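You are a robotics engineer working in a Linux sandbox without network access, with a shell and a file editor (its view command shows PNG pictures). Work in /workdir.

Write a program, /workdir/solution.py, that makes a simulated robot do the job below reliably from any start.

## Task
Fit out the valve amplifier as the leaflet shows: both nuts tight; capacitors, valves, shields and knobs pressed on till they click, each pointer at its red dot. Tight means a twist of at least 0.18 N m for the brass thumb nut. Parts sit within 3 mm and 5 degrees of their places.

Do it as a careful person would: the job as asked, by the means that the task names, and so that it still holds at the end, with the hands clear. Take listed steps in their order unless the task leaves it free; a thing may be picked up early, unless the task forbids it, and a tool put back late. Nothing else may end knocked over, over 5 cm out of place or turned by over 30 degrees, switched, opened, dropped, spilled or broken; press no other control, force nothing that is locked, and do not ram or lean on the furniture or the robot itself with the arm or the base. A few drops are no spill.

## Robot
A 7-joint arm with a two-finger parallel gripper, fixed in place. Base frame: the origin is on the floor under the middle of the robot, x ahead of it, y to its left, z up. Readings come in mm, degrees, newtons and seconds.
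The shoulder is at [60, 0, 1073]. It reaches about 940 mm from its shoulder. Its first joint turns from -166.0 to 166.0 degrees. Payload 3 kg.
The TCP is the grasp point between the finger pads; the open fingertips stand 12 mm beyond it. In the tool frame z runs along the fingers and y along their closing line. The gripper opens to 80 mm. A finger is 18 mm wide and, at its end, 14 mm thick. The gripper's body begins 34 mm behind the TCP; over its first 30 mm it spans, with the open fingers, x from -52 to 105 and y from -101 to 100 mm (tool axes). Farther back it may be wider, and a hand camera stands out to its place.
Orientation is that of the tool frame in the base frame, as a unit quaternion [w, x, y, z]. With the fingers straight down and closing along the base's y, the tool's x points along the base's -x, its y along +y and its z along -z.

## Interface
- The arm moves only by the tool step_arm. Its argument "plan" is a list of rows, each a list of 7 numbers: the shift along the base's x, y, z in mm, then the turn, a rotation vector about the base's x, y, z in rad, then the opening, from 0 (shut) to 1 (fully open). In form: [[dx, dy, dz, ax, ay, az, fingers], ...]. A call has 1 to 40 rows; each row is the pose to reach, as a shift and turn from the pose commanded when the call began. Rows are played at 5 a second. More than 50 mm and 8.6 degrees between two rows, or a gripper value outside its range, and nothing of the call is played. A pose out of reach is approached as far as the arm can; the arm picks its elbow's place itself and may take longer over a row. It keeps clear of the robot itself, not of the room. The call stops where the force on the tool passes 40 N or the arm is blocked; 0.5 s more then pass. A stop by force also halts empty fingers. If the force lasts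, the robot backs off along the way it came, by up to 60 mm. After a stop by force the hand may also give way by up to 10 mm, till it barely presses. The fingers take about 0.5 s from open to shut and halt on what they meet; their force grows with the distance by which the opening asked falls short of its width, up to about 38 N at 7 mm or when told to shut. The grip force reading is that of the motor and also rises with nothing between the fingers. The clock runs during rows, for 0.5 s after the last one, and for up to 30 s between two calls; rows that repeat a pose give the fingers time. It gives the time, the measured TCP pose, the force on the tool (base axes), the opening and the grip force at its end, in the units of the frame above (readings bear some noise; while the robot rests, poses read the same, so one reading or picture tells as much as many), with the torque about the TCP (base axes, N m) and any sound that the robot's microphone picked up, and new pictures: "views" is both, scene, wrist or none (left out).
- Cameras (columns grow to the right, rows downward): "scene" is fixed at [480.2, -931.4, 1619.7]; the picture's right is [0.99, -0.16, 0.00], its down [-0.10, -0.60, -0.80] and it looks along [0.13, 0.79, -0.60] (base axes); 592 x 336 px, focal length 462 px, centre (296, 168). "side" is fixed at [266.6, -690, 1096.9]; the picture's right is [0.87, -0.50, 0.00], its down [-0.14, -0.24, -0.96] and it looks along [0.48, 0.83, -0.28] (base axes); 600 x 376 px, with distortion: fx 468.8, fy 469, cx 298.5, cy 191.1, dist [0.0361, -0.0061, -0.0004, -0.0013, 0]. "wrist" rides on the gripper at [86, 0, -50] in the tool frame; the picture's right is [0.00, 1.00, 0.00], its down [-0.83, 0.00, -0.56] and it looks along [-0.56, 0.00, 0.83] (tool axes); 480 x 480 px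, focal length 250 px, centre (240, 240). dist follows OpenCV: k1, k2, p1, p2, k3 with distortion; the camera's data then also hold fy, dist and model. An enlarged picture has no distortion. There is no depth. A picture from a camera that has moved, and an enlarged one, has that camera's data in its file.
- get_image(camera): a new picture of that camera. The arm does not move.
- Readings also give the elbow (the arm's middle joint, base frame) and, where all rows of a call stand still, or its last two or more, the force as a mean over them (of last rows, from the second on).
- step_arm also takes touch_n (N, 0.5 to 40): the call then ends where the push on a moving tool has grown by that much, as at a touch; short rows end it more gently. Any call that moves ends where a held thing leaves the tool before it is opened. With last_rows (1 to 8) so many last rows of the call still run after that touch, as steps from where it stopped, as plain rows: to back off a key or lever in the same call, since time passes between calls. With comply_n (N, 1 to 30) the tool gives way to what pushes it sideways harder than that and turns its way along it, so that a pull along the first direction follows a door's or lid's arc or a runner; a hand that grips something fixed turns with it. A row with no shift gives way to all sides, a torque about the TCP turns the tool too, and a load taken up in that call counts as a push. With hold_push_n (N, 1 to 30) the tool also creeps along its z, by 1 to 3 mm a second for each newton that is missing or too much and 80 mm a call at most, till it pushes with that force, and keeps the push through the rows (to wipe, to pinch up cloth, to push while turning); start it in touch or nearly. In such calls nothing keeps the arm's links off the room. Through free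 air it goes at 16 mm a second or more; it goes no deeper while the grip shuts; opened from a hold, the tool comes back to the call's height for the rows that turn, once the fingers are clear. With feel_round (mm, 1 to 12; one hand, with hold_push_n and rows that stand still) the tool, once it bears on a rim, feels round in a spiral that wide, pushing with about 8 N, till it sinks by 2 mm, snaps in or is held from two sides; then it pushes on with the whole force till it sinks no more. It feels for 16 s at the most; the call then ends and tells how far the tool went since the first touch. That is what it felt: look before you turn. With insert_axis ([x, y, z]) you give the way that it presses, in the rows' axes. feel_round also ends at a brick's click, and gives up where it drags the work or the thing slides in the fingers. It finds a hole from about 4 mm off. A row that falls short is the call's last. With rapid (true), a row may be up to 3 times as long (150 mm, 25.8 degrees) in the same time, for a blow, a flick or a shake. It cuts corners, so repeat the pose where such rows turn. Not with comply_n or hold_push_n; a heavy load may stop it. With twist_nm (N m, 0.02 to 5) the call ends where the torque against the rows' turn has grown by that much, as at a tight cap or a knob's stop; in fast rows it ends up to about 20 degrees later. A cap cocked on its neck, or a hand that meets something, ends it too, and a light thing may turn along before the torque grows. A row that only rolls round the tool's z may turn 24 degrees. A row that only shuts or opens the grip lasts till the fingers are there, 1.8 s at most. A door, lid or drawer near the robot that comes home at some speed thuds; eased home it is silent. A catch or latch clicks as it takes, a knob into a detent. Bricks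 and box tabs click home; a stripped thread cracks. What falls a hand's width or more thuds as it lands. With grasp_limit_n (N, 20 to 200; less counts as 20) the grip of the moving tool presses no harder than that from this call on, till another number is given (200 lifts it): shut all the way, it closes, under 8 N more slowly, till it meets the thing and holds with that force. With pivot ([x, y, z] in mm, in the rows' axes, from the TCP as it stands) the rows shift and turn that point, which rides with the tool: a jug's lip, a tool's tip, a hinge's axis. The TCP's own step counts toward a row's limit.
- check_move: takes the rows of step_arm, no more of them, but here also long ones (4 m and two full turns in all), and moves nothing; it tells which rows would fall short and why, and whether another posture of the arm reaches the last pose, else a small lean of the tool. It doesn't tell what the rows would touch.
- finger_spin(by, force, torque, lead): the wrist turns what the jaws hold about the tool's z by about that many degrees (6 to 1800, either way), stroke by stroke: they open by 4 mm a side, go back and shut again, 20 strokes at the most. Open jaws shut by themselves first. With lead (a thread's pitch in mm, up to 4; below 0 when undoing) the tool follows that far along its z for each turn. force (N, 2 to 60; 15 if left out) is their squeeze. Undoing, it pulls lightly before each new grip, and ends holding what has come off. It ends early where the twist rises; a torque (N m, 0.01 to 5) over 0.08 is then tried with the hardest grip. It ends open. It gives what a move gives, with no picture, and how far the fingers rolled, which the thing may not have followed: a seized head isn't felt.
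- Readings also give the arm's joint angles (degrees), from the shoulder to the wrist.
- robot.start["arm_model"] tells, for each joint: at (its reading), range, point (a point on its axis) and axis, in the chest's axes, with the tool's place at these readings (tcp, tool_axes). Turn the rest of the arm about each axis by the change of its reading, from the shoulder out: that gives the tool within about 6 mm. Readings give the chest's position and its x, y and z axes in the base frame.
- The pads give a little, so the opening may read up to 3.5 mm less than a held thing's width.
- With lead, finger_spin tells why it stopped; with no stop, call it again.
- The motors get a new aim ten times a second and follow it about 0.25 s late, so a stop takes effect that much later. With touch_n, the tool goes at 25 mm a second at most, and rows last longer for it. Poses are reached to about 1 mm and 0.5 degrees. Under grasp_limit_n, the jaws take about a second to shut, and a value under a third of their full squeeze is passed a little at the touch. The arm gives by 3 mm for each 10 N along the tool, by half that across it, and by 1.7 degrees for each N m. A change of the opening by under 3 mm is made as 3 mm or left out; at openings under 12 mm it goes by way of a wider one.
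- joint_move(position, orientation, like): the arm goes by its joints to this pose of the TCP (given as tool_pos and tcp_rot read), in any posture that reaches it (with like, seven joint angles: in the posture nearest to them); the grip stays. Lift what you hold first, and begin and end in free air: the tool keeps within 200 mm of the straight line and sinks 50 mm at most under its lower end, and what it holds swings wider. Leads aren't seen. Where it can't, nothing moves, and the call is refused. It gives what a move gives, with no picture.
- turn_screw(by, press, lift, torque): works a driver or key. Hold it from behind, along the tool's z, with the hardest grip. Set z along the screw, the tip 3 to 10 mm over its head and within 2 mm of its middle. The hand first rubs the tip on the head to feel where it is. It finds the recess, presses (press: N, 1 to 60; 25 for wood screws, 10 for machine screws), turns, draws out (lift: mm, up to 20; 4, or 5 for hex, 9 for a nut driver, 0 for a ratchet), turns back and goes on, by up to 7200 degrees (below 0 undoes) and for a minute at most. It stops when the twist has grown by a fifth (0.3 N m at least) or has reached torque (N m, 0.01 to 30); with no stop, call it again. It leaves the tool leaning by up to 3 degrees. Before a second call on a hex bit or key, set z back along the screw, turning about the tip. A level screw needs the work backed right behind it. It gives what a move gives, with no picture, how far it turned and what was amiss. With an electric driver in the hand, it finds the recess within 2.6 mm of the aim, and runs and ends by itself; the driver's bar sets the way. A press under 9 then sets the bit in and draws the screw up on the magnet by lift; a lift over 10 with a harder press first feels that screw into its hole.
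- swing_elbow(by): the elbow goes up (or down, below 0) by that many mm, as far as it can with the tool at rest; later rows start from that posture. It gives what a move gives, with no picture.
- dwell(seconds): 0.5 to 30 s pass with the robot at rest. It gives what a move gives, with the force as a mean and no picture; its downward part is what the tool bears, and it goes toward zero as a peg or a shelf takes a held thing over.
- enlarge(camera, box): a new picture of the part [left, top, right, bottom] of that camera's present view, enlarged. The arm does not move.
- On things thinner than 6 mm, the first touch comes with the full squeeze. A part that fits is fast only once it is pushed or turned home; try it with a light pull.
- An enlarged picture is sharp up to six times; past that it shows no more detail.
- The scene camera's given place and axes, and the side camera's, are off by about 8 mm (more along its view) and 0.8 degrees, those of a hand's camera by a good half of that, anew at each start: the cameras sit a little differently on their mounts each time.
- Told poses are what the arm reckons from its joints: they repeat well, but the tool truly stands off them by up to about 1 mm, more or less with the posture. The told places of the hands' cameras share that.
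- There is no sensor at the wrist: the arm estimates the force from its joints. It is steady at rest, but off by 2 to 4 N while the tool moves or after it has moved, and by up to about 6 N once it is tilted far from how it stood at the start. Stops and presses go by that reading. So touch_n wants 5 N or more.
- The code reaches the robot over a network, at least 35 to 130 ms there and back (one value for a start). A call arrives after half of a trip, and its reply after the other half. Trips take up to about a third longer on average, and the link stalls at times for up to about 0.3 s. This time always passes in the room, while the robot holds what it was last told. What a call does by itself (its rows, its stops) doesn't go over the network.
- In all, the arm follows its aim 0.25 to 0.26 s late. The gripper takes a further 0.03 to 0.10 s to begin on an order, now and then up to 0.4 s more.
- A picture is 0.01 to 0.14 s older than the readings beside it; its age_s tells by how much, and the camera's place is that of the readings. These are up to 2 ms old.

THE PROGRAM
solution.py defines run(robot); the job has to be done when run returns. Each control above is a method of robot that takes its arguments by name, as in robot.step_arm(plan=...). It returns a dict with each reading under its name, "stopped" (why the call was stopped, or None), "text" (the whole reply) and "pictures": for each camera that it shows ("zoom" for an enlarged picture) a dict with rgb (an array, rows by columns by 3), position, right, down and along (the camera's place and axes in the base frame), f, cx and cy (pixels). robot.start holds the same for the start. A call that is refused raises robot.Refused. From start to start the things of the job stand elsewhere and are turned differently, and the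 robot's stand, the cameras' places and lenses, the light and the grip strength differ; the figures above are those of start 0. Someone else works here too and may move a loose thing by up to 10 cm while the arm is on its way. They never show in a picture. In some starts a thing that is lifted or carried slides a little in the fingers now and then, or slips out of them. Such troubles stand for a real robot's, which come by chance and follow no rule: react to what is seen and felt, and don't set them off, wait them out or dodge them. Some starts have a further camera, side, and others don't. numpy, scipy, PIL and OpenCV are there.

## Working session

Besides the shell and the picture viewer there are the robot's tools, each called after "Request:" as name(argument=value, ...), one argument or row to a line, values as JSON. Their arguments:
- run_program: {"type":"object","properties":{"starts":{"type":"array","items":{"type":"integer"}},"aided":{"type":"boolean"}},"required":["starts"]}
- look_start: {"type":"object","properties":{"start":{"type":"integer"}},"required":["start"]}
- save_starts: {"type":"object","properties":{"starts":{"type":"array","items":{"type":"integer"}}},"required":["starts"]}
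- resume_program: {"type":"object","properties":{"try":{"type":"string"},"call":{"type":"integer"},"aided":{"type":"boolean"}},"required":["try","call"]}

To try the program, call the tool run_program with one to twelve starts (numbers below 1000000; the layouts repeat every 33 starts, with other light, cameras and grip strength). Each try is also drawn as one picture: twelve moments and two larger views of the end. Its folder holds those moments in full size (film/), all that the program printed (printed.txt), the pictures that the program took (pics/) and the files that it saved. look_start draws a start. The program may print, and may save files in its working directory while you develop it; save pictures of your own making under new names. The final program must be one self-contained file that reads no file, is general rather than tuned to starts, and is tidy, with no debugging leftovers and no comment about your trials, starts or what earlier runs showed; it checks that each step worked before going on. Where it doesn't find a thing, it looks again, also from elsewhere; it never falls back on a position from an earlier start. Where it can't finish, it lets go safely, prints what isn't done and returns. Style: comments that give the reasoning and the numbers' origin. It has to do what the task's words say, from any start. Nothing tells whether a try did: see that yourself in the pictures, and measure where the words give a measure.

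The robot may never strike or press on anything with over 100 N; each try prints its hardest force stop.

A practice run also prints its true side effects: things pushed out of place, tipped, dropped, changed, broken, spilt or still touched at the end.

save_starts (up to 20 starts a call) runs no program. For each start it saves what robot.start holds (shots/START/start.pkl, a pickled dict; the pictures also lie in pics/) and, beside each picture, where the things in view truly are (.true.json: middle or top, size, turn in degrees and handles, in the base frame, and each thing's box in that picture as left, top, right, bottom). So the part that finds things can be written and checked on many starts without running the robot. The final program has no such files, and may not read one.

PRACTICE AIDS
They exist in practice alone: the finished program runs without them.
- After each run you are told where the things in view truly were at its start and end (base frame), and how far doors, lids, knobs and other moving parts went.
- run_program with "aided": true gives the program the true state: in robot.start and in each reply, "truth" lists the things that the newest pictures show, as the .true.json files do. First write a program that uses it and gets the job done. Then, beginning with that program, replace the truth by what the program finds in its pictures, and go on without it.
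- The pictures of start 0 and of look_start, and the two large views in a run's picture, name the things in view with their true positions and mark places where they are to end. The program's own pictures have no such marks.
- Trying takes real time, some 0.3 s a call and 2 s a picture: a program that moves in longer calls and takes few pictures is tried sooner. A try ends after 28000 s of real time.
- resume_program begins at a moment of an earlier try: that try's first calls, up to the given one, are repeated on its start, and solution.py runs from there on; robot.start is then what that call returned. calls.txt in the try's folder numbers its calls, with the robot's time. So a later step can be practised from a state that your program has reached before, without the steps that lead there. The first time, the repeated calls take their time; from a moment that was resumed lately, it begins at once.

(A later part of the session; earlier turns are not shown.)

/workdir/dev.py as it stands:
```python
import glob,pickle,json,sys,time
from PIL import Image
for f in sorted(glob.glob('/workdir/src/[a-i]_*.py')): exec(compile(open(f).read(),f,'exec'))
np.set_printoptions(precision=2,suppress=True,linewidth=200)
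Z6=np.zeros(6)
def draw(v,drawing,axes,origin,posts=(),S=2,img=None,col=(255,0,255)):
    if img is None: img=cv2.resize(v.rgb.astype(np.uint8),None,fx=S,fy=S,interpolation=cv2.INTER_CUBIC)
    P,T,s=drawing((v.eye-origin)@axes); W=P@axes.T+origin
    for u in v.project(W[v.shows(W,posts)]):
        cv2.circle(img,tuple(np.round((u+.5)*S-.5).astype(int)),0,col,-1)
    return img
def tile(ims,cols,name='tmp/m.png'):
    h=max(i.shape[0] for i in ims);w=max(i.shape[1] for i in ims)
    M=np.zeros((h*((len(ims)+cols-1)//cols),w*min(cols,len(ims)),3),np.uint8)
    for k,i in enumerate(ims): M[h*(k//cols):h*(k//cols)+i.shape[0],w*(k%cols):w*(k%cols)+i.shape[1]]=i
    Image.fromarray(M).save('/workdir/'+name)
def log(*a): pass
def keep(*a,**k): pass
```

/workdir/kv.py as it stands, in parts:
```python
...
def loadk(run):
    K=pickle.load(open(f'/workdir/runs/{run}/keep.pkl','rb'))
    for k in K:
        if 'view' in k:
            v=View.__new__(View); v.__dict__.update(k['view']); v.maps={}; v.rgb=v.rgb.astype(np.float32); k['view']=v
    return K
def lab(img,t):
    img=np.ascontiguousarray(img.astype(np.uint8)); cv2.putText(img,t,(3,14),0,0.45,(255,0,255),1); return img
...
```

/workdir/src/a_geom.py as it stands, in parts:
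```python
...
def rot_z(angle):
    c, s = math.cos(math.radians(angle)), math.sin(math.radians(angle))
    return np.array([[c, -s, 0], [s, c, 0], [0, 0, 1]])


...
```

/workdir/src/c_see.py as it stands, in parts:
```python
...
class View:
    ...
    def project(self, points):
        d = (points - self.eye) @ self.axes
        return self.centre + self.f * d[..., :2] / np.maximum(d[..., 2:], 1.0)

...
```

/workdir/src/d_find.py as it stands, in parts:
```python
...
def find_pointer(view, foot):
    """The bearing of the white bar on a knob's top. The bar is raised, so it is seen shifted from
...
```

```bash
cd /workdir; cat src/e_hand.py src/f_arm.py src/g_scene.py
```

```text
# ---------------------------------------------------------------------------------------------
# The hand: what room it needs and where it reaches.
# ---------------------------------------------------------------------------------------------

# Boxes in tool axes (least and most x, y, z), from the data sheet and pictures of the hand.
HAND_BODY = [
    (-19, 19, -101, 101, -44, -34), (-21, 21, -101, 101, -55, -44),
    (-24, 24, -101, 101, -75, -55), (-30, 30, -101, 101, -100, -75),
    (-46, 46, -46, 46, -200, -85),     # wrist
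    (-52, -30, -16, 16, -100, -45),    # connector
    (76, 109, -13, 13, -85, -50),      # camera
    (20, 80, -6, 6, -98, -72),         # its bracket
]
# A finger from its tip up: half width, thickness, least and most z.
FINGER = [(9, 15, -6, 12), (10, 21, -15, -6), (11, 27, -34, -15)]
SHOULDER = np.array([60.0, 0.0, 1073.0])


def hand_boxes(gap):
    """The boxes of the body and of the finger on the tool's +y side; the hand is symmetric."""
    return HAND_BODY + [(-w, w, gap / 2, gap / 2 + t, z0, z1) for w, t, z0, z1 in FINGER]


def hand_corners(tcp, axes, gap):
    """Corners of the hand's boxes; those of the body, whose sizes are less sure, 3 mm lower."""
    corners = np.array([corner for box in hand_boxes(gap)
                        for corner in itertools.product(box[:2], box[2:4], box[4:])])
    corners = np.r_[corners, corners * [1, -1, 1]]
    return tcp + corners @ axes.T - 3 * (corners[:, 2:] <= -34) * UP


def clearance(points, tcp, axes, gap):
    """The least distance from the hand to the points, counted up to 25 mm."""
    local = (points - tcp) @ axes
    local[:, 1] = abs(local[:, 1])
    least = 25.0
    for box in hand_boxes(gap):
        out = np.maximum(np.array(box[0::2]) - local, local - np.array(box[1::2]))
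        out = out[out.max(1) < least]
        if len(out):
            least = min(least, (np.linalg.norm(np.maximum(out, 0), axis=1) + np.minimum(out.max(1), 0)).min())
    return least


def spare_reach(tcp, axes):
    """How much farther the arm could stretch. From the arm's model: the wrist's centre lies 207 mm
    behind the TCP and 88 mm off the tool's axis, and upper arm and forearm make 719 mm; the last
    11 mm of that are left unused, as the arm holds its pose badly when nearly straight."""
    to_wrist = tcp - 207 * axes[:, 2] - SHOULDER
    along = to_wrist @ axes[:, 2]
    across = np.linalg.norm(to_wrist - along * axes[:, 2])
    return 708 - math.hypot(along, across - 88)


def yaws_for(tcp, step=10, along=None):
    """The hand's yaws that the last joint allows there, or the one, if any, that heads along the
    given one. That joint reads about the TCP's bearing less the yaw, and turns from -209 to 119;
    24 degrees are spared at each end."""
    least, most = bearing(tcp - SHOULDER) + np.array([-95, 185])
    if along is None:
        return np.arange(least, most + 1, step)
    yaw = least + (along - least) % 360
    return [yaw] if yaw <= most else []


class Trouble(Exception):
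    """A step didn't go as meant."""


class Clinging(Trouble):
    """A part doesn't come off the fingers, which hold it still."""


class Hopeless(Exception):
    """Trying again is of no use."""


class Arm:
    """Moves the hand between poses given as TCP, yaw and tilt, and takes its pictures.

    The TCP's reading is noisier than the told place of the camera and stands a millimetre or so off
    it. So all places are in the camera's terms, and the pose that the arm aims at is reckoned from
    the last picture and the rows since; only after a stop is it taken from the reading."""

    def __init__(self, robot):
        self.robot = robot
        self.mount_error = np.zeros(6)
        self.offsets = []
        self.clicked = False
        self.note(robot.start)
        self.opening = self.gap

    def note(self, reply, aim=None):
        self.reply = reply
        self.gap, self.push = reply["finger_gap"], reply["wrist_force"][2]
        # A push fit snaps as it goes home and pops as it comes off.
        for line in re.findall(r"heard:.*", reply["text"]):
            for sound in re.findall(r"snap|click|pop", line):
                self.clicked = sound != "pop"
        if "wrist" in reply.get("pictures", {}):
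            self.picture = reply["pictures"]["wrist"]
            self.view = View(self.picture, self.mount_error, self.gap)
            self.offsets.append(reply["tool_pos"] - self.view.tcp)
            aim = self.view.tcp, self.view.tool_axes
        self.tcp = reply["tool_pos"] - np.median(self.offsets or [np.zeros(3)], axis=0)
        w, x, y, z = reply["tcp_rot"]
        self.read_axes = Rotation.from_quat([x, y, z, w]).as_matrix()
        self.set_aim(*(aim if aim and not reply.get("stopped") else (self.tcp, self.read_axes)))
        return reply

    def set_aim(self, tcp, axes):
        self.aim, self.axes = tcp, axes
        # The last joint tells which of the yaws 360 degrees apart the hand is at.
        about = bearing(tcp - SHOULDER) - self.reply["joint angles"][6]
        self.yaw = about + wrap(bearing(axes[:, 1]) - 90 - about)
        self.lean = Rotation.from_matrix(rot_z(-self.yaw) @ axes @ FINGERS_DOWN).as_rotvec(degrees=True)

    def play(self, poses, **options):
        plan = [[*(tcp - self.aim).tolist(), *Rotation.from_matrix(axes @ self.axes.T).as_rotvec().tolist(),
                 float(min(self.opening / 80, 1))] for tcp, axes in poses]
        return self.note(self.robot.step_arm(plan=plan, **options), poses[-1])["stopped"]

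    def move(self, *stations, pace=40, swing=8, rest=2, views=None, **options):
        """Through the stations (TCP, or TCP, yaw and tilt), at up to pace mm and swing degrees a row.
        Each leg eases in and out, so that the lagging arm doesn't cut the corners. Returns why the
        move was stopped, if it was."""
        at, yaw, lean = self.aim, self.yaw, self.lean
        poses = []
        for station in stations:
            to, to_yaw, to_lean = station, yaw, lean
            if isinstance(station, tuple):
                to, to_yaw, to_lean = station[0], station[1], np.array([0, station[2], 0])
            angle = abs(to_yaw - yaw) + np.linalg.norm(to_lean - lean)
            n = math.ceil(max(np.linalg.norm(to - at) / pace, angle / swing))
            shares = np.cumsum([0.3, 0.7, *[1] * (n - 2), 0.7, 0.3, 0]) / n if n > 1 else [1, 1]
            poses += [(at + t * (to - at), rot_z(yaw + t * (to_yaw - yaw)) @ turn(lean + t * (to_lean - lean))
                       @ FINGERS_DOWN) for t in shares]
            at, yaw, lean = to, to_yaw, to_lean
        poses += poses[-1:] * rest
        while poses:
            now, poses = poses[:40], poses[40:]
            if views and not poses:
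                options["views"] = views
            stopped = self.play(now, **options)
            if stopped:
                return stopped
        return None

    def travel(self, *stations, **options):
        """A move through free air, where a stop or falling short is a trouble."""
        stopped = self.move(*stations, **options)
        if stopped:
            raise Trouble(f"the arm was stopped on its way ({stopped.split(';')[0]})")
        goal = stations[-1][0] if isinstance(stations[-1], tuple) else stations[-1]
        off = np.linalg.norm(goal - self.tcp), Rotation.from_matrix(self.axes.T @ self.read_axes).magnitude()
        if off[0] > 2 or off[1] > math.radians(1.5):
            log('off', goal - self.tcp, np.degrees(off[1]))
            self.set_aim(self.tcp, self.read_axes)
        if off[0] > 8 or off[1] > math.radians(5):
            raise Trouble("the arm fell short of its aim")

    def grip(self, opening, **options):
        self.opening = opening
        self.play([(self.aim, self.axes)] * 3, **options)

    def press(self, force, **options):
        """Pushes straight down with that force, and takes the push off again. Returns where it got to."""
        stopped = self.play([(self.aim, self.axes)] * 8, hold_push_n=force, insert_axis=[0, 0, -1], **options)
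        deepest = self.tcp
        # The arm gives 0.3 mm a newton, more when it is stretched; two goes ease it without a pull.
        for _ in range(0 if stopped else 2):
            self.set_aim(self.tcp - 0.3 * max(self.push, 0) * UP, self.read_axes)
            self.move(self.tcp, rest=1)
            log('relaxed', self.reply['wrist_force'], self.tcp - deepest)
        return deepest

    def rock(self, tcp, angle):
        """Rocks the hand toward each finger by that angle, 3 mm lower than the TCP: that levers a
        pad off a part that clings to it, while the push keeps the part on its fitting."""
        axes = self.axes
        swings = angle * np.sin(np.linspace(0, 2 * np.pi, 17))
        self.play([(tcp - 3 * UP, turn(swing * axes[:, 0]) @ axes) for swing in (0, *swings, 0)])

    def spin(self, **options):
        reply = self.note(self.robot.finger_spin(**options))
        self.opening = self.gap
        return reply

    def zoom(self, points):
        """An enlarged picture of the square round these points."""
        right, down, along = (self.axes @ MOUNT_AXES).T
        told = dict(self.picture, position=self.aim + self.axes @ MOUNT_AT, right=right, down=down, along=along)
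        uv = View(told, self.mount_error, self.gap).project(points)
        half = int(np.clip(np.ptp(uv, axis=0).max() / 2 + 4, 40, 240))
        u, v = np.clip((uv.min(0) + uv.max(0)) / 2, half, 480 - half).astype(int).tolist()
        reply = self.robot.enlarge(camera="wrist", box=[u - half, v - half, u + half, v + half])
        view = View(reply["pictures"]["zoom"], self.mount_error, self.gap)
        self.set_aim(view.tcp, view.tool_axes)
        return view


# ---------------------------------------------------------------------------------------------
# What is known to be where, and how the hand can get at it.
# ---------------------------------------------------------------------------------------------

@dataclass
class Hold:
    """A part in the fingers: its foot in tool axes, and the hand's tilt at which it stands upright."""
    kind: Kind
    foot: np.ndarray
    tilt: float

    @classmethod
    def of(cls, part, tcp, yaw, tilt):
        axis = part.axis @ rot_z(yaw)
        return cls(part.kind, (part.foot - tcp) @ hand_axes(yaw, tilt),
                   wrap(tilt - math.degrees(math.atan2(axis[0], axis[2]))))

    def part(self, tcp, axes):
        return Part(self.kind, tcp + axes @ self.foot, axes @ hand_axes(0, self.tilt)[2])

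    def upright_at(self, foot, yaw):
        """The hand's pose that has the part upright with its foot there."""
        return foot - hand_axes(yaw, self.tilt) @ self.foot, yaw, self.tilt


def jaws_for(kind):
    """The opening with which the fingers go round a part: 6 mm to spare on each side."""
    return 2 * kind.radius + 12


class Scene:
    def __init__(self):
        self.chassis = None
        self.trays = []
        self.loose = []
        self.fitted = []
        self.hold = None

    @property
    def bench(self):
        return self.chassis.pose[2] - DECK_HEIGHT

    def seated(self, kind, place):
        return Part(kind, self.chassis.at(place, kind.seat))

    def parts(self, but=None):
        return [part for part in self.loose if part is not but] + [self.seated(*one) for one in self.fitted]

    def forget(self, part):
        self.loose = [other for other in self.loose if other is not part]

    def screens(self, but=None):
        """What can hide a thing from the camera."""
        return [self.chassis] + self.parts(but)

    def missing(self, kind):
        known = self.parts() + [self.hold] * bool(self.hold)
        return len(kind.places) - sum(part.kind is kind for part in known)

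    def ground(self, points, but=None):
        """The points let down onto the bench, a tray's floor, the deck or a wide part's top."""
        z = np.full(points.shape[:-1], self.bench)
        for slab in self.trays + [self.chassis]:
            z = np.where(slab.covers(points), slab.pose[2], z)
        for part in self.parts(but):
            if part.kind in (TRANSFORMER, DISC) and part.upright:
                top = part.at(part.kind.height)
                z = np.where(apart(points, top) < part.kind.radius, np.maximum(z, top[2]), z)
        return points * FLAT + z[..., None] * UP

    def obstacles(self, near, but=None, within=150):
        points = np.concatenate([thing.surface() for thing in self.trays + self.screens(but)])
        return points[(apart(points, near) < within) & (points[:, 2] > near[2] - 45)]

    def headroom(self, tcp, axes, gap, but=None):
        corners = hand_corners(tcp, axes, gap)
        return (corners - self.ground(corners, but))[:, 2].min()

    def safe_height(self, tilts):
        """The TCP's height at which the hand, at these tilts, and what it holds pass 15 mm over
        everything. A part that is lost may stand anywhere, so the tallest there can be counts."""
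        lost = [self.chassis.pose[2] + kind.height for kind in KINDS if self.missing(kind) > 0]
        top = max([self.chassis.pose[2] + FITTINGS[0][2]] + lost + [p.surface()[:, 2].max() for p in self.parts()])
        below = [hand_corners(np.zeros(3), hand_axes(0, tilt), 0) for tilt in tilts]
        if self.hold:
            below += [self.hold.part(np.zeros(3), hand_axes(0, tilt)).surface() for tilt in tilts]
        return top + 15 - np.concatenate(below)[:, 2].min()

    # ----- taking a part that stands, and fitting it -----

    @staticmethod
    def best_yaw(points, tcp, tilt, gap, yaws):
        """The best of the hand's yaws at this tilt, as (merit, room, yaw): room counts up to 12 mm,
        its first 4 mm threefold, and a yaw near the last joint's middle a little."""
        best = (-99.0, -99.0, 0.0)
        for yaw in yaws:
            axes = hand_axes(yaw, tilt)
            if spare_reach(tcp, axes) > 0:
                room = clearance(points, tcp, axes, gap)
                merit = min(room, 12) - 2 * max(0, 4 - room) - abs(yaw - bearing(tcp - SHOULDER)) / 60
                best = max(best, (merit, room, yaw))
        return best

    def seat_yaw(self, kind, place, tilt):
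        """The best yaw at the seat. What lies under the part is not in the hand's way."""
        seat = self.chassis.at(place, kind.seat)
        tcp = seat + kind.grip * UP
        points = self.obstacles(tcp)
        points = points[(apart(points, seat) > kind.radius + 1) & (points[:, 2] > seat[2] + 1)]
        return self.best_yaw(points, tcp, tilt, jaws_for(kind) - 4, yaws_for(tcp))

    def plan_fitting(self, part, place, pointer=None):
        """The least room that the hand has at the part or at its seat, and its yaw and tilt for
        taking the part. The hand stays upright where it can."""
        kind = part.kind
        tcp = part.at(kind.grip)
        points = self.obstacles(tcp, part)
        points = points[(apart(points, tcp) > kind.radius + 1) & (points[:, 2] > part.foot[2] + 1)]
        best = (-999.0, -99.0, 0.0, 0.0)
        # Beside the lowest parts, tilted fingers would meet the floor.
        for tilt in (0, -5, 5, -10, 10, -15, 15, -20, 20, -25, 25) if kind.grip > 15 else (0,):
            if best[0] > 12 - 0.3 * abs(tilt):
                break
            merit_there, room_there, yaw = self.seat_yaw(kind, place, tilt)
            # A knob has to be taken with the hand at the right angle to its pointer.
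            along = None if pointer is None else yaw + pointer - self.chassis.pose[3]
            merit, room, yaw = self.best_yaw(points, tcp, tilt, jaws_for(kind), yaws_for(tcp, along=along))
            best = max(best, (min(merit, merit_there) - 0.3 * abs(tilt), min(room, room_there), yaw, tilt))
        return best[1:]

    # ----- taking a part however it lies, and setting it down in a tray -----

    def grasps(self, part):
        """The hand's poses that can take the part, the best first. The closing line is level and
        square to the part's axis, so that tilting the hand swings the part toward the upright."""
        kind, gap, found = part.kind, jaws_for(part.kind), []
        points, own = self.obstacles(part.middle, part, 230), part.surface()
        if abs(part.axis[2]) > 0.998:
            yaws = yaws_for(part.middle, 20)
        else:
            yaws = [yaw for back in (0, 180) for yaw in yaws_for(part.middle, along=bearing(part.axis) + back)]
        for yaw, tilt, waist in itertools.product(yaws, range(-30, 53, 4), kind.waists):
            axes = hand_axes(yaw, tilt)
            # The pads still cover the part's axis with the TCP up to 9 mm over it.
            for rise in (0, 2, 4, 6, 9):
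                tcp = part.at(waist) + rise * UP
                if self.headroom(tcp, axes, gap, part) > 1:
                    room = clearance(points, tcp, axes, gap)
                    if room > 0 and spare_reach(tcp, axes) > 0 and clearance(own, tcp, axes, gap) > 2:
                        found.append((min(room, 6) - abs(tilt) / 20 - rise / 4, (tcp, yaw, tilt)))
                    break
        return [pose for _, pose in best_first(found)]

    def free_spots(self, but):
        """The freest spots on the trays' floors, each with the free radius round it."""
        found = []
        for tray in self.trays:
            spots = grid(tray.pose[:3], 150, 10).reshape(-1, 3)
            spots = spots[tray.covers(spots, -25)]
            free = cKDTree(self.obstacles(tray.pose[:3], but, 300)[:, :2]).query(spots[:, :2])[0]
            found += zip(free, spots)
        best = []
        for free, spot in best_first(found):
            if len(best) < 8 and all(apart(spot, other) > 45 for _, other in best):
                best.append((free, spot))
        return best

    def plan_setting_down(self, hold, lean, spots, but=None):
        """The hand's pose that sets the held part down on one of the spots at that lean, or None."""
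        kind, tilt, gap = hold.kind, wrap(hold.tilt + lean), jaws_for(hold.kind)
        if not -48 <= tilt <= 52:
            return None
        posed = hold.part(np.zeros(3), hand_axes(0, tilt))
        height = -posed.surface()[:, 2].min()
        needed = 1 - hand_corners(np.zeros(3), hand_axes(0, tilt), gap)[:, 2].min()
        # A squat part may be let fall the last few mm, a slender one would topple.
        if needed > height + (5 if kind.squat or abs(lean) > 45 else 0):
            return None
        found = []
        for free, spot in spots:
            if free > apart(posed.surface(), posed.middle).max() + 8:
                points = self.obstacles(spot + height * UP, but, 230)
                # A part that is laid down heads away from the robot: so it is easiest to stand up.
                for off in range(-60, 61, 20) if lean >= -45 else (180, 160, 140, -90):
                    yaw = bearing(spot - SHOULDER) + off
                    tcp = spot - rot_z(yaw) @ posed.middle * FLAT + max(height, needed) * UP
                    axes = hand_axes(yaw, tilt)
                    room = min(clearance(points, tcp, axes, gap), 10)
                    if room > 3 and spare_reach(tcp, axes) > 5 and self.headroom(tcp, axes, gap, but) > 0.9:
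                        found.append((room + free / 20 - abs(off) / 60, (tcp, yaw, tilt)))
        return best_first(found)[0][1] if found else None

    def plan_shift(self, part):
        """A grasp and a pose for setting down that stand the part up on a free spot. Where no grasp
        allows that, it is laid there, to be stood up in a second go. None if it can't be taken."""
        grasps, spots = self.grasps(part), self.free_spots(part)
        # A squat part that is let go at a slight lean falls onto its foot.
        for lean in (0, *(6, 12) * part.kind.squat, 90, -90, 100):
            for grasp in grasps:
                pose = self.plan_setting_down(Hold.of(part, *grasp), lean, spots, part)
                if pose:
                    return grasp, pose
        return None
```

```bash
cd /workdir; cat src/h_look.py debug.py build.sh lg.sh kv.py
```

```text
# ---------------------------------------------------------------------------------------------
# Looking about
# ---------------------------------------------------------------------------------------------

# Where the trays stand, roughly, in the chassis' frame: the valves' tray and the other.
TRAY_SIDES = [(-10, 320), (-10, -320)]
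# In close views a part scores from 0.55 up, a wrong pose of it or anything else up to 0.45.
SEEN_WELL, SEEN_FAIRLY = 0.58, 0.47


class Lookout:
    """Takes the hand over the scene and keeps what is known of it up to date."""

    def __init__(self, arm, scene):
        self.arm, self.scene = arm, scene
        self.white = None
        self.tried = []

    def go_over(self, tcp, yaw, tilt, **options):
        """Up, across and down to the TCP."""
        arm = self.arm
        z = max(self.scene.safe_height(np.linspace(arm.lean[1], tilt, 5)), min(arm.aim[2], tcp[2]))
        stations = [(tcp * FLAT + max(z, tcp[2]) * UP, yaw, tilt)]
        if arm.aim[2] < z - 3:
            stations.insert(0, arm.aim * FLAT + z * UP)
        if tcp[2] < z - 1:
            stations.append(tcp)
        arm.travel(*stations, **options)

    def aim_at(self, point, yaw, tilt, distance, **options):
        """Puts the point in the middle of the camera's gaze, or as near to that as the arm reaches.
        The yaw counts from the point's bearing."""
        yaw += bearing(point - SHOULDER)
        axes = hand_axes(yaw, tilt)
        tcp = point - axes @ (distance * GAZE + MOUNT_AT)
        if self.scene.chassis:
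            tcp += axes @ GAZE * max(0, self.scene.safe_height([tilt]) - tcp[2]) / (axes @ GAZE)[2]
        while spare_reach(tcp, axes) < 10:
            tcp += 0.01 * (SHOULDER - tcp) * FLAT
        if self.scene.chassis:
            self.go_over(tcp, yaw, tilt, **options)
        else:
            self.arm.travel((tcp, yaw, tilt), **options)

    def view_of(self, *aim):
        self.aim_at(*aim, views="wrist")
        return self.arm.view

    # ----- the chassis and the trays -----

    def find_chassis(self):
        """Looks down on the bench from high up, at one place after another."""
        scene = self.scene
        heights = [scene.chassis.pose[2]] if scene.chassis else range(700, 900, 15)
        for x, y in ((660, 100), (620, -200), (620, 380), (480, 100), (760, 100)):
            view = self.view_of(np.array([x, y, SHOULDER[2] - 280]), 0, 0, 430)
            pose, share = find_deck(view, heights, [scene.hold.part(view.tcp, view.tool_axes)] if scene.hold else [])
            log('chassis', pose, share)
            if share > 0.55:
                scene.chassis = make_chassis(pose)
                return
        raise Trouble("the chassis is not to be seen")

    def calibrate(self):
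        """The camera sits some mm off its told place. Views of the deck with the hand turned
        and tilted in several ways tell that error, since the deck stays where it is."""
        scene = self.scene
        for _ in range(3):
            self.find_chassis()
            middle = scene.chassis.pose[:3]
            views = [self.view_of(middle, *aim) for aim in
                     ((0, 0, 240), (-75, 20, 250), (0, -20, 230), (85, 20, 250), (160, 0, 240), (160, 20, 210))]
            error, pose, share = solve_mount(views, [find_deck(view, [middle[2]])[0] for view in views])
            log('calibrated', error, pose, share)
            if share > 0.8:
                self.arm.mount_error, scene.chassis = error, make_chassis(pose)
                self.white = deck_colour(views, scene.chassis)
                return
        raise Trouble("the views of the chassis don't agree")

    def track_chassis(self, view):
        """Brings the chassis' place up to date. Returns whether it is about where it was."""
        scene = self.scene
        before, others = scene.chassis.pose, scene.parts() + [scene.hold.part(view.tcp, view.tool_axes)]
        pose, share = align([view], deck_drawing, level_pose, before, (4, 2, 1, 1), others, [3, 3, 0.3, 1])
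        log('deck', pose - before, share)
        if share < 0.55:
            self.find_chassis()
            return False
        scene.chassis = make_chassis(pose)
        return apart(pose, before) < 4

    def track_tray(self, views, middle):
        """Finds the tray near that middle, anew if it is known. Returns it, or None."""
        scene = self.scene
        pose, share = find_tray(views, self.white, middle * FLAT + (scene.bench + TRAY_FLOOR) * UP, scene.screens())
        log('tray', pose, share)
        if share < 0.45:
            return None
        for tray in scene.trays:
            if tray.covers(pose[:3]):
                tray.pose = pose
                return tray
        scene.trays.append(make_tray(pose, RINGS * bool(scene.chassis.local(pose[:3])[1] > 0)))
        return scene.trays[-1]

    # ----- the parts -----

    def candidates(self, views, kind, ground, weight, fallen):
        """Guesses at parts of this kind that aren't known yet, with their scores, the best first."""
        known, screens = self.scene.parts(), self.scene.screens()
        weight = weight.astype(float)
        for part in known:
            weight[part.contains(ground + 8 * UP, 4)] = 0
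        scored = []
        for axis in [UP] + [-UP] * bool(fallen and kind.headlong):
            for guess in standing_candidates(views, self.white, kind, axis, ground, weight, screens):
                scored.append(fit_part(views, self.white, guess, screens, (3, 1.5, 1), (5, 1, 0.01)))
        if fallen:
            for guess in lying_candidates(views, self.white, kind, ground, weight, screens):
                scored.append(fit_part(views, self.white, guess, screens, (4, 2, 1), (4, 4, 10)))
        found = []
        for score, part in best_first((share * tint, part) for part, share, tint in scored):
            if not part.clashes(known + [other for _, other in found]):
                found.append((score, part))
        return found

    def take_stock(self):
        """Finds the trays and the parts that stand in them."""
        scene = self.scene
        for side, yaws in zip(TRAY_SIDES, ((60, -30), (20, -60))):
            middle = scene.chassis.at(side, TRAY_FLOOR - DECK_HEIGHT)
            views = [self.view_of(middle, yaw, 0, 360) for yaw in yaws]
            tray = self.track_tray(views, middle)
            if tray is None:
                continue
            ground = grid(tray.pose[:3], 190, 2.5)
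            for kind in self.wanted():
                for score, part in self.candidates(views, kind, ground, tray.covers(ground, -kind.radius), False):
                    # Wood grain and shadows score under a third, parts more.
                    if score > 0.36 and scene.missing(kind) > 0:
                        scene.loose.append(Part(kind, part.foot * FLAT + tray.pose[2] * UP))
                        log('found', kind.name, part.foot, score)

    def wanted(self):
        """The small valve is the least distinct, so it is sought among what the others leave."""
        return [kind for kind in sorted(KINDS, key=lambda kind: kind is SMALL_VALVE) if self.scene.missing(kind) > 0]

    def inspect(self, guess, kinds):
        """The score and pose of a part of one of these kinds about at the guess, from close views."""
        scene, arm = self.scene, self.arm
        # Views from both ends of a lying part tell best which way round it is.
        along = (bearing(guess.axis) - bearing(guess.middle - SHOULDER) + 90) % 180 - 90 if guess.lean % 180 > 20 else 0
        views = []
        for yaw, tilt in ((along, -20), (along + 90, 0), (min(along + 180, 180) if along < 45 else -90, -20)):
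            self.aim_at(guess.middle, yaw, tilt, 200)
            views.append(arm.zoom(guess.corners(16)))
        score, part = best_first(refine(views, self.white, Part.round(kind, guess.middle, guess.axis), scene.screens())
                                 for kind in kinds)[0]
        log('inspected', guess.kind.name, guess.middle, guess.lean, '->', part.kind.name, part.middle, part.lean, bearing(part.axis), score)
        for view in views: keep('inspect', view=view, kind=part.kind.name, foot=part.foot, axis=part.axis, guess=(guess.kind.name, guess.foot, guess.axis), others=[(p.kind.name, p.foot, p.axis) for p in scene.parts()])
        surface = part.surface()
        shown = np.mean([view.shows(surface, scene.screens()) for view in views])
        sunk = np.mean(surface[:, 2] < scene.ground(surface)[:, 2] - 3)
        log('   shown', shown, 'sunk', sunk)
        return score * (shown > 0.3 and sunk < 0.06 and not part.clashes(scene.parts())), self.settled(part)

    def settled(self, part):
        """A part that nearly stands, stands; and on the ground, if it nearly does."""
        if part.kind in (TRANSFORMER, DISC) and part.lean > 90:
            part = part.reversed()
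        if abs(part.axis[2]) > math.cos(math.radians(5)):
            part = Part.round(part.kind, part.middle, np.sign(part.axis[2]) * UP)
            over = part.middle[2] - part.kind.height / 2 - self.scene.ground(part.middle)[2]
            part.foot = part.foot - over * (abs(over) < 2) * UP
        return part

    def survey(self, middle, guesses=()):
        """Pictures of all round the middle: what is known to be there is checked, and what is
        missing is sought, first at the guesses."""
        scene = self.scene
        middle = scene.ground(middle)
        views = [self.view_of(middle, yaw, 0, 330) for yaw in (-70, 30, 130)]
        spy()
        for view in views: keep('survey', view=view, middle=middle)
        for tray in list(scene.trays):
            if tray.covers(middle, 20):
                self.track_tray(views, tray.pose[:3])
        guesses = [(1.0, guess) for guess in guesses]
        for part in list(scene.loose):
            screens = scene.screens(part)
            if apart(part.middle, middle) < 200 and any(v.shows(part.middle[None], screens)[0] for v in views):
                seen, share, tint = fit_part(views, self.white, part, screens, (3, 1.5, 1), (5, 1, 0.01))
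                log('known', part.kind.name, part.foot, apart(seen.foot, part.foot), share, tint)
                if share * tint < 0.33 or apart(seen.foot, part.foot) > 3:
                    scene.forget(part)
                    guesses.append((share * tint, part))
        ground = scene.ground(grid(middle, 170, 2.5))
        weight = np.ones(ground.shape[:2])
        for places, radius, _ in FITTINGS[1:]:
            for place in places:
                weight[apart(ground, scene.chassis.at(place)) < radius / 2] = 0
        for kind in self.wanted():
            found = self.candidates(views, kind, ground, weight, True)
            log('candidates', kind.name, [(round(float(s), 2), p.middle.round().tolist(), round(p.lean)) for s, p in found[:5]])
            # Far from the chassis and the trays lie leaflet, cables and the bench's edge.
            guesses += best_first((score if any(slab.covers(part.middle, 45) for slab in scene.trays + [scene.chassis])
                                   else score / 2, part) for score, part in found)[:scene.missing(kind) + 2]
        self.follow_up([guess for score, guess in best_first(guesses) if score > 0.12])

    def follow_up(self, guesses):
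        """Inspects the guesses in turn. A part that is seen well counts at once, one that is seen
        fairly only if no better one turns up."""
        scene, fair = self.scene, []
        for guess in guesses:
            tried = any(g.kind is guess.kind and apart(g.middle, guess.middle) < 8 and g.axis @ guess.axis > 0.9
                        for g in self.tried)
            if scene.missing(guess.kind) > 0 and not tried and not guess.clashes(scene.parts()):
                self.tried.append(guess)
                # Parts of about one size may be taken for one another from afar.
                score, part = self.inspect(guess, [k for k in self.wanted() if abs(k.height - guess.kind.height) < 13])
                if score > SEEN_WELL:
                    scene.loose.append(part)
                elif score > SEEN_FAIRLY:
                    fair.append((score, part))
        for _, part in best_first(fair):
            if scene.missing(part.kind) > 0 and not part.clashes(scene.parts()):
                scene.loose.append(part)

    def search(self, kind, near, guesses=()):
        """Surveys round that place, then the trays, the deck and the bench about them, the nearest
        first, till all parts of this kind are found."""
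        scene = self.scene
        self.tried = []
        spots = [scene.chassis.at((x, y)) for x in (-130, 90) for y in (-480, -240, 0, 240, 480)]
        spots = [scene.chassis.at(side) for side in TRAY_SIDES + [(0, 0)]] + spots
        for spot in [near] + sorted(spots, key=lambda spot: apart(spot, near)):
            self.survey(spot, guesses)
            guesses = ()
            if scene.missing(kind) <= 0:
                return
        raise Hopeless(f"a {kind.name} is not to be found")

    def close_look(self, part):
        """Brings a standing part's place up to date from an enlarged picture, which it returns."""
        view, kind = self.arm.zoom(part.corners(10)), part.kind
        # The black ring round a valve's foot is much clearer than its glass.
        for tray in self.scene.trays:
            for places, radius, height in tray.posts:
                if any(apart(tray.at(place), part.foot) < 5 for place in places):
                    kind = replace(kind, inside=(*kind.inside, [(radius, 0, 1, 1), (radius, height, 1, None)]))
        seen, share, tint = fit_standing(view, self.white, Part(kind, part.foot), self.scene.screens(part))
        log('close', part.kind.name, seen.foot, seen.foot - part.foot, share, tint)
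        keep('close', kind=part.kind.name, view=view, foot=seen.foot)
        # A glint can bleach the colours, but then the outline is there in full.
        if share * tint < 0.25 and share < 0.85:
            raise Trouble(f"the {part.kind.name} is not where it was")
        part.foot = seen.foot
        return view

    def seat_look(self, kind, place):
        """An enlarged picture of a part on its fitting, and the part as seen there, or None."""
        part = self.scene.seated(kind, place)
        view = self.arm.zoom(part.corners(8))
        seen, share, tint = fit_part([view], self.white, part, self.scene.parts(), (4, 2, 1, 0.6), (0.4, 3, 0.01))
        log('seat', kind.name, seen.foot - part.foot, share, tint)
        keep('seat', kind=kind.name, view=view, foot=seen.foot)
        return view, seen if share > 0.6 else None

# ---- development only ----
import pickle, traceback
np.set_printoptions(precision=2,suppress=True,linewidth=200)
_L=open('log.txt','w'); _K=[]; _S=dict(n=0,clock=0,truth={})
def _f(a):
    if isinstance(a,(float,np.floating)): return f'{a:.2f}'
    return str(a)
def log(*a): _L.write(f"{_S['n']:4d} {_S['clock']:6.0f} "+' '.join(_f(x) for x in a)+'\n'); _L.flush()
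def keep(tag,view=None,**kw):
    if view is not None:
        kw['view']={k:(v.astype(np.uint8) if k=='rgb' else v) for k,v in view.__dict__.items() if k!='maps'}
    _K.append(dict(tag=tag,n=_S['n'],truth=_S.get('last'),**kw))
def spy():
    if not _S["robot"].start.get("truth"): return
    r=_S['robot'].get_image(camera='scene')
    if r.get('truth'): keep('truth')
class _Spy:
    def __init__(s,r): s._r=r; s.start=r.start; s.Refused=r.Refused; s._raw=open('raw.txt','w')
    def __getattr__(s,name):
        f=getattr(s._r,name)
        def g(**kw):
            r=f(**kw); _S['n']+=1; _S['clock']=r.get('clock',_S['clock'])
            t=[l for l in r['text'].split('\n') if not l.startswith(('clock','tool_pos','tcp_rot','wrist_force','ft_torque','finger_gap','gripper_force','joint','elbow','chest','truth','mean force'))]
            s._raw.write(f"{_S['n']} {_S['clock']} {name} { {k:v for k,v in kw.items() if k!='plan'} } {r.get('tool_pos')} F{r.get('wrist_force')} T{r.get('ft_torque')} g{r.get('finger_gap')} j{r.get('joint angles')} {t}\n"); s._raw.flush()
            if 'heard' in r['text'] and 'snap' not in r['text']: log('HEARD',t)
            if 'out of reach' in r['text']: log('REACH',t)
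            if r.get('truth'): _S['last']=r['truth']
            return r
        return g
_run=run
def run(robot):
    _S['robot']=_Spy(robot)
    try: _run(_S['robot'])
    except Exception: log(traceback.format_exc()); raise
    finally: pickle.dump(_K,open('keep.pkl','wb'))
_CP={}
def checkpoint(job):
    sc=job.scene
    _CP[_S['n']]=dict(mount=job.arm.mount_error,white=job.lookout.white,chassis=sc.chassis.pose,trays=[t.pose.copy() for t in sc.trays],
        loose=[(p.kind.name,p.foot,p.axis) for p in sc.loose],fitted=[(k.name,p) for k,p in sc.fitted],
        drawn=job.drawn_tray and (sc.trays.index(job.drawn_tray[0]),job.drawn_tray[1]),offsets=job.arm.offsets)
    pickle.dump(_CP,open('cp.pkl','wb'))
def restore(robot,c):
    job=Job(robot); sc=job.scene; KN={k.name:k for k in KINDS}; A=np.array
    job.arm.mount_error=A(c['mount']); job.lookout.white=A(c['white'],np.float32); sc.chassis=make_chassis(c['chassis'])
    sc.trays=[make_tray(p,RINGS*bool(p[1]>c['chassis'][1])) for p in c['trays']]
    sc.loose=[Part(KN[k],A(f),A(a)) for k,f,a in c['loose']]; sc.fitted=[(KN[k],tuple(p)) for k,p in c['fitted']]
    job.drawn_tray=c['drawn'] and (sc.trays[c['drawn'][0]],A(c['drawn'][1])); job.arm.offsets=[A(o) for o in c['offsets']]
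    job.arm.play([(job.arm.aim,job.arm.axes)],views='wrist'); return job
_survey=Lookout.survey
def _sv(self,*a,**k):
    _S['sv']=_S.get('sv',0)+1
    if _S['sv']>9: raise Hopeless('dev budget')
    log('SURVEY',a[0]); return _survey(self,*a,**k)
Lookout.survey=_sv
cd /workdir; cat src/*.py debug.py $1 > solution.py; python3 -m py_compile solution.py
cut -c1-${2:-150} /workdir/runs/$1*/log.txt | grep -v -E " (found|chassis|down|deck|known|gripped|bring|plan|close|spun|DONE|relaxed|opened) " | sed 's/stopped in row [0-9]*: the force on.*/touch/; s/\[.chest.*//; s/\[.elbow.*//'
exec(open('/workdir/dev.py').read())
def loadk(run):
    K=pickle.load(open(f'/workdir/runs/{run}/keep.pkl','rb'))
    for k in K:
        if 'view' in k:
            v=View.__new__(View); v.__dict__.update(k['view']); v.maps={}; v.rgb=v.rgb.astype(np.float32); k['view']=v
    return K
def lab(img,t):
    img=np.ascontiguousarray(img.astype(np.uint8)); cv2.putText(img,t,(3,14),0,0.45,(255,0,255),1); return img
KN={k.name:k for k in KINDS}
def kpose(k):
    v=k['view']
    if k['tag']=='held':
        return v.tool_axes@hand_axes(0,k['tilt']).T, v.tcp+v.tool_axes@k['foot']
    return np.eye(3),k['foot']
import re as _re
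def nums(s): return [float(x) for x in _re.findall(r'-?\d+\.?\d*',s)]
def calib(run):
    for l in open(f'/workdir/runs/{run}/log.txt'):
        if 'calibrated' in l:
            n=nums(l[l.index('calibrated'):]); return np.array(n[:6]),np.array(n[6:10])
def pic(run,f,err,gap=80):
    j=json.load(open(f[:-4]+'.json')); j['rgb']=np.array(Image.open(f).convert('RGB')); return View(j,err,gap)
def wrist(run):
    err,deck=calib(run); return [pic(run,f,err) for f in sorted(glob.glob(f'/workdir/runs/{run}/pics/*_wrist.png'))],deck
```

```bash
cd /workdir; sh lg.sh 044_start47 170 | tail -75; cat runs/044_start47/printed.txt
```

```text
 245   1019 felt 2 1.51 True [-2.7, -0.2, 2.4] 
 250   1027 seat small valve [ 1.59 -0.18 -2.88] 0.84 0.10
 258   1051 lowered 6.72 [-0.5, 4.5, 3.1] touch
 259   1057 felt 2 0.53 True [-1.7, 1.5, 2.1] 
 264   1064 seat small valve [ 0.8   0.22 -0.83] 0.88 0.17
 272   1090 lowered 0.83 [-1.6, 1.8, 0.5] touch
 275   1094 pressed -0.57 True
 280   1102 seat shield [-0.29  0.57 -0.33] 0.96 0.85
 288   1126 lowered 21.74 [-1.6, 1.2, 0.7] touch
 289   1131 felt 2 13.24 True [-0.9, 2.9, 0.4] 
 294   1138 seat shield [-0.94  0.19 -0.25] 0.96 0.72
 302   1164 lowered 7.61 [-2.2, 0.4, 1.5] touch
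 303   1169 felt 2 -0.19 True [-2.1, 1.1, 0.5] 
 308   1176 seat shield [-0.71  0.33 -1.04] 0.93 0.90
 310   1183 pointer 36.37 7.09 42.55 10
 312   1188 pointer again 36.50
 318   1204 lowered 8.36 [-0.9, 0.3, 0.4] touch
 321   1209 pressed 3.26 True
 326   1216 seat knob [0.26 0.2  0.24] 0.94 0.43
 327   1216 seat knob [0.27 0.21 0.22] 0.93 0.43
 327   1216 pointer off 102.76
 337   1234 seat knob [0.19 0.3  0.3 ] 0.94 0.55
 337   1234 pointer off 99.67
 347   1252 seat knob [0.35 0.3  0.31] 0.97 0.54
 347   1252 pointer off 104.97
 357   1269 seat knob [-0.02  0.23  0.09] 0.95 0.55
 357   1269 pointer off 107.52
 367   1287 seat knob [0.17 0.36 0.27] 0.94 0.39
 367   1287 pointer off 100.07
 377   1301 seat knob [ 0.1   0.33 -0.1 ] 0.96 0.43
 377   1301 pointer off 103.57
 387   1319 seat knob [0.12 0.31 0.15] 0.95 0.55
 387   1319 pointer off 101.74
 397   1337 seat knob [0.21 0.22 0.19] 0.91 0.57
 397   1337 pointer off -93.95
 407   1354 seat knob [-0.02  0.39  0.09] 0.97 0.53
 407   1354 pointer off 101.64
 417   1372 seat knob [0.1  0.35 0.2 ] 0.89 0.57
 417   1372 pointer off -92.16
 427   1390 seat knob [0.15 0.43 0.07] 0.96 0.56
 427   1390 pointer off 95.62
 437   1408 seat knob [0.13 0.21 0.18] 0.93 0.54
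 437   1408 pointer off 101.54
 447   1422 seat knob [0.08 0.5  0.22] 0.97 0.54
 447   1422 pointer off 101.73
 457   1440 seat knob [0.1  0.46 0.16] 0.93 0.42
 457   1440 pointer off 100.25
 467   1456 seat knob [-0.05  0.51  0.09] 0.96 0.44
 467   1456 pointer off -122.05
 476   1474 TROUBLE a knob's pointer is off its red dot
 476   1474 SURVEY [669.42 -79.08 805.44]
 479   1487 candidates knob [(0.37, [669.0, -79.0, 805.0], 0), (0.04, [593.0, -248.0, 754.0], 96)]
 485   1505 inspected knob [669.42 -79.08 805.44] 0.00 -> knob [669.52 -78.97 805.05] 1.18 64.10 0.44
 485   1505    shown 1.00 sunk 0.00
 485   1505 SURVEY [ 609.01 -189.64  791.78]
 489   1529 tray [ 693.26 -263.42  744.75    1.31] 0.91
 489   1529 candidates knob [(0.28, [669.0, -78.0, 805.0], 0), (0.08, [596.0, -252.0, 756.0], 85)]
 489   1529 SURVEY [602.22  50.26 791.78]
 492   1549 candidates knob [(0.47, [671.0, -79.0, 804.0], 0), (0.0, [690.0, -120.0, 752.0], 90)]
 492   1549 SURVEY [732.17  53.94 791.78]
 495   1569 candidates knob [(0.46, [671.0, -80.0, 804.0], 0), (0.0, [635.0, -83.0, 755.0], 93)]
 495   1569 SURVEY [ 828.92 -183.42  791.78]
 498   1588 tray [ 693.12 -265.42  745.12    1.24] 0.93
 498   1588 candidates knob [(0.34, [669.0, -80.0, 805.0], 0)]
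 498   1588 SURVEY [ 731.23 -266.21  791.78]
 501   1608 tray [ 692.21 -264.68  744.93    1.23] 0.93
 501   1608 candidates knob [(0.14, [669.0, -88.0, 802.0], 180), (0.06, [607.0, -342.0, 754.0], 90), (0.04, [575.0, -273.0, 757.0], 93)]
 507   1626 inspected knob [669.43 -87.75 801.81] 180.00 -> knob [669.52 -79.07 805.3 ] 0.69 59.63 0.38
 507   1626    shown 1.00 sunk 0.00
 507   1626 SURVEY [822.14  56.49 791.78]
 510   1651 candidates knob [(0.45, [670.0, -81.0, 802.0], 180)]
 510   1651 SURVEY [ 615.8  -429.54  791.78]
 513   1671 candidates knob [(0.32, [589.0, -266.0, 755.0], 0), (0.03, [602.0, -271.0, 760.0], 90)]
 519   1691 inspected knob [ 590.85 -267.21  754.46] 0.00 -> knob [ 591.2  -265.48  754.43] 2.25 -116.32 0.55
 519   1691    shown 1.00 sunk 0.00
Trouble: the arm was stopped on its way (stopped in row 6: the held thing left the tool).
Trouble: the capacitor doesn't go onto its fitting.
Trouble: a knob's pointer is off its red dot.
Given up: dev budget.
Not fitted: knob, knob, knob.
```

```bash
cd /workdir; sh lg.sh 044_start48 170 | tail -60; cat runs/044_start48/printed.txt; ls runs/044_start48
```

```text
 311   1114 seat knob [0.21 0.3  0.31] 0.98 0.35
 311   1114 pointer off 121.04
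 321   1132 seat knob [0.24 0.26 0.51] 0.97 0.51
 321   1132 pointer off 100.76
 331   1148 seat knob [0.17 0.43 0.54] 0.98 0.57
 331   1148 pointer off -31.09
 341   1166 seat knob [0.39 0.37 0.38] 0.95 0.56
 341   1166 pointer off 119.52
 351   1183 seat knob [0.28 0.42 0.55] 0.98 0.59
 351   1183 pointer off -30.22
 361   1200 seat knob [0.23 0.3  0.52] 0.96 0.58
 361   1200 pointer off 119.11
 371   1217 seat knob [0.18 0.35 0.35] 0.98 0.59
 371   1217 pointer off 123.41
 381   1235 seat knob [0.27 0.46 0.46] 0.95 0.54
 381   1235 pointer off -43.49
 391   1254 seat knob [0.15 0.55 0.61] 0.96 0.54
 391   1254 pointer off 135.80
 401   1268 seat knob [0.31 0.49 0.59] 0.97 0.59
 401   1268 pointer off 120.02
 411   1286 seat knob [0.43 0.36 0.71] 0.98 0.46
 411   1286 pointer off -46.48
 421   1303 seat knob [0.22 0.31 0.58] 0.98 0.42
 421   1303 pointer off -29.99
 431   1321 seat knob [0.3  0.41 0.57] 0.96 0.54
 431   1321 pointer off -13.04
 441   1336 seat knob [0.13 0.27 0.72] 0.97 0.49
 441   1336 pointer off 112.55
 451   1354 seat knob [0.19 0.49 0.57] 0.97 0.61
 451   1354 pointer off -24.98
 460   1372 TROUBLE a knob's pointer is off its red dot
 460   1372 SURVEY [642.49 -82.77 805.3 ]
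 463   1385 candidates knob [(0.38, [642.0, -82.0, 804.0], 0), (0.09, [590.0, -242.0, 758.0], 88)]
 469   1404 inspected knob [642.49 -82.77 805.3 ] 0.00 -> knob [642.77 -82.47 805.62] 0.05 11.69 0.64
 469   1404    shown 1.00 sunk 0.00
 471   1420 seat knob [0.13 0.47 0.41] 0.98 0.33
 476   1430 pressed top 30 4.53 False
 476   1430 TROUBLE 36 is not a number from 1 to 30
 476   1430 SURVEY [642.77 -82.47 805.62]
 479   1443 candidates knob [(0.46, [643.0, -83.0, 805.0], 0), (0.09, [602.0, -251.0, 755.0], 93)]
 485   1462 inspected knob [642.77 -82.47 805.62] 0.00 -> knob [642.72 -82.49 805.74] 0.07 51.94 0.63
 485   1462    shown 1.00 sunk 0.00
 487   1477 seat knob [0.27 0.58 0.23] 0.96 0.35
 492   1487 pressed top 30 4.72 False
 492   1487 TROUBLE 36 is not a number from 1 to 30
 492   1487 SURVEY [642.72 -82.49 805.74]
 495   1500 candidates knob [(0.45, [643.0, -82.0, 806.0], 0), (0.11, [602.0, -252.0, 754.0], 89)]
 501   1519 inspected knob [642.72 -82.49 805.74] 0.00 -> knob [642.55 -82.3  805.64] 0.19 35.77 0.64
 501   1519    shown 1.00 sunk 0.00
 503   1535 seat knob [0.18 0.41 0.24] 0.97 0.41
 508   1545 pressed top 30 4.52 False
 508   1545 TROUBLE 36 is not a number from 1 to 30
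 508   1545 SURVEY [642.55 -82.3  805.64]
 509   1550 off [0.68 0.11 2.12] 0.14
 511   1558 candidates knob [(0.47, [643.0, -82.0, 805.0], 0), (0.11, [602.0, -252.0, 755.0], 83)]
 517   1577 inspected knob [642.55 -82.3  805.64] 0.00 -> knob [642.6  -82.41 805.65] 0.07 -55.32 0.69
 517   1577    shown 1.00 sunk 0.00
 519   1592 seat knob [0.17 0.5  0.04] 0.98 0.41
 524   1603 pressed top 30 4.42 False
 524   1603 TROUBLE 36 is not a number from 1 to 30
Trouble: a knob's pointer is off its red dot.
Trouble: 36 is not a number from 1 to 30.
Trouble: 36 is not a number from 1 to 30.
Trouble: 36 is not a number from 1 to 30.
Trouble: 36 is not a number from 1 to 30.
Given up: 36 is not a number from 1 to 30.
Not fitted: knob, knob, knob.
calls.txt
cp.pkl
film
film.png
keep.pkl
log.txt
pics
printed.txt
raw.txt
solution.py
```

```bash
cd /workdir; cat dev.py; cat > tmp/kn.py <<'E'
import sys
exec(open('/workdir/kv.py').read())
ims=[]
for run in sys.argv[1:]:
    K=loadk(run); c=0
    for k in K:
        if k.get('kind')=='knob' and k['tag'] in('seat','close'):
            c+=1
            if c>6 and len(sys.argv)>2 and k['tag']=='seat' and c>8: break
            v=k['view']; a=find_pointer(v,k['foot'])
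            im=v.rgb.copy().astype(np.uint8)
            p=v.project(k['foot']+np.array([[10.5,0,20.5],[13,0,20.5]])@rot_z(a).T)
            im=np.ascontiguousarray(im)
            cv2.line(im,tuple(p[0].astype(int)),tuple(p[1].astype(int)),(0,255,0),2)
            ims.append(lab(cv2.resize(im,(300,300)),f"{run[-2:]} {k['tag']} {k['n']} {a:.0f}"))
tile(ims,4) if True else 0
E
python3 tmp/kn.py 044_start47 044_start48
```

```text
import glob,pickle,json,sys,time
from PIL import Image
for f in sorted(glob.glob('/workdir/src/[a-i]_*.py')): exec(compile(open(f).read(),f,'exec'))
np.set_printoptions(precision=2,suppress=True,linewidth=200)
Z6=np.zeros(6)
def draw(v,drawing,axes,origin,posts=(),S=2,img=None,col=(255,0,255)):
    if img is None: img=cv2.resize(v.rgb.astype(np.uint8),None,fx=S,fy=S,interpolation=cv2.INTER_CUBIC)
    P,T,s=drawing((v.eye-origin)@axes); W=P@axes.T+origin
    for u in v.project(W[v.shows(W,posts)]):
        cv2.circle(img,tuple(np.round((u+.5)*S-.5).astype(int)),0,col,-1)
    return img
def tile(ims,cols,name='tmp/m.png'):
    h=max(i.shape[0] for i in ims);w=max(i.shape[1] for i in ims)
    M=np.zeros((h*((len(ims)+cols-1)//cols),w*min(cols,len(ims)),3),np.uint8)
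    for k,i in enumerate(ims): M[h*(k//cols):h*(k//cols)+i.shape[0],w*(k%cols):w*(k%cols)+i.shape[1]]=i
    Image.fromarray(M).save('/workdir/'+name)
def log(*a): pass
def keep(*a,**k): pass
```

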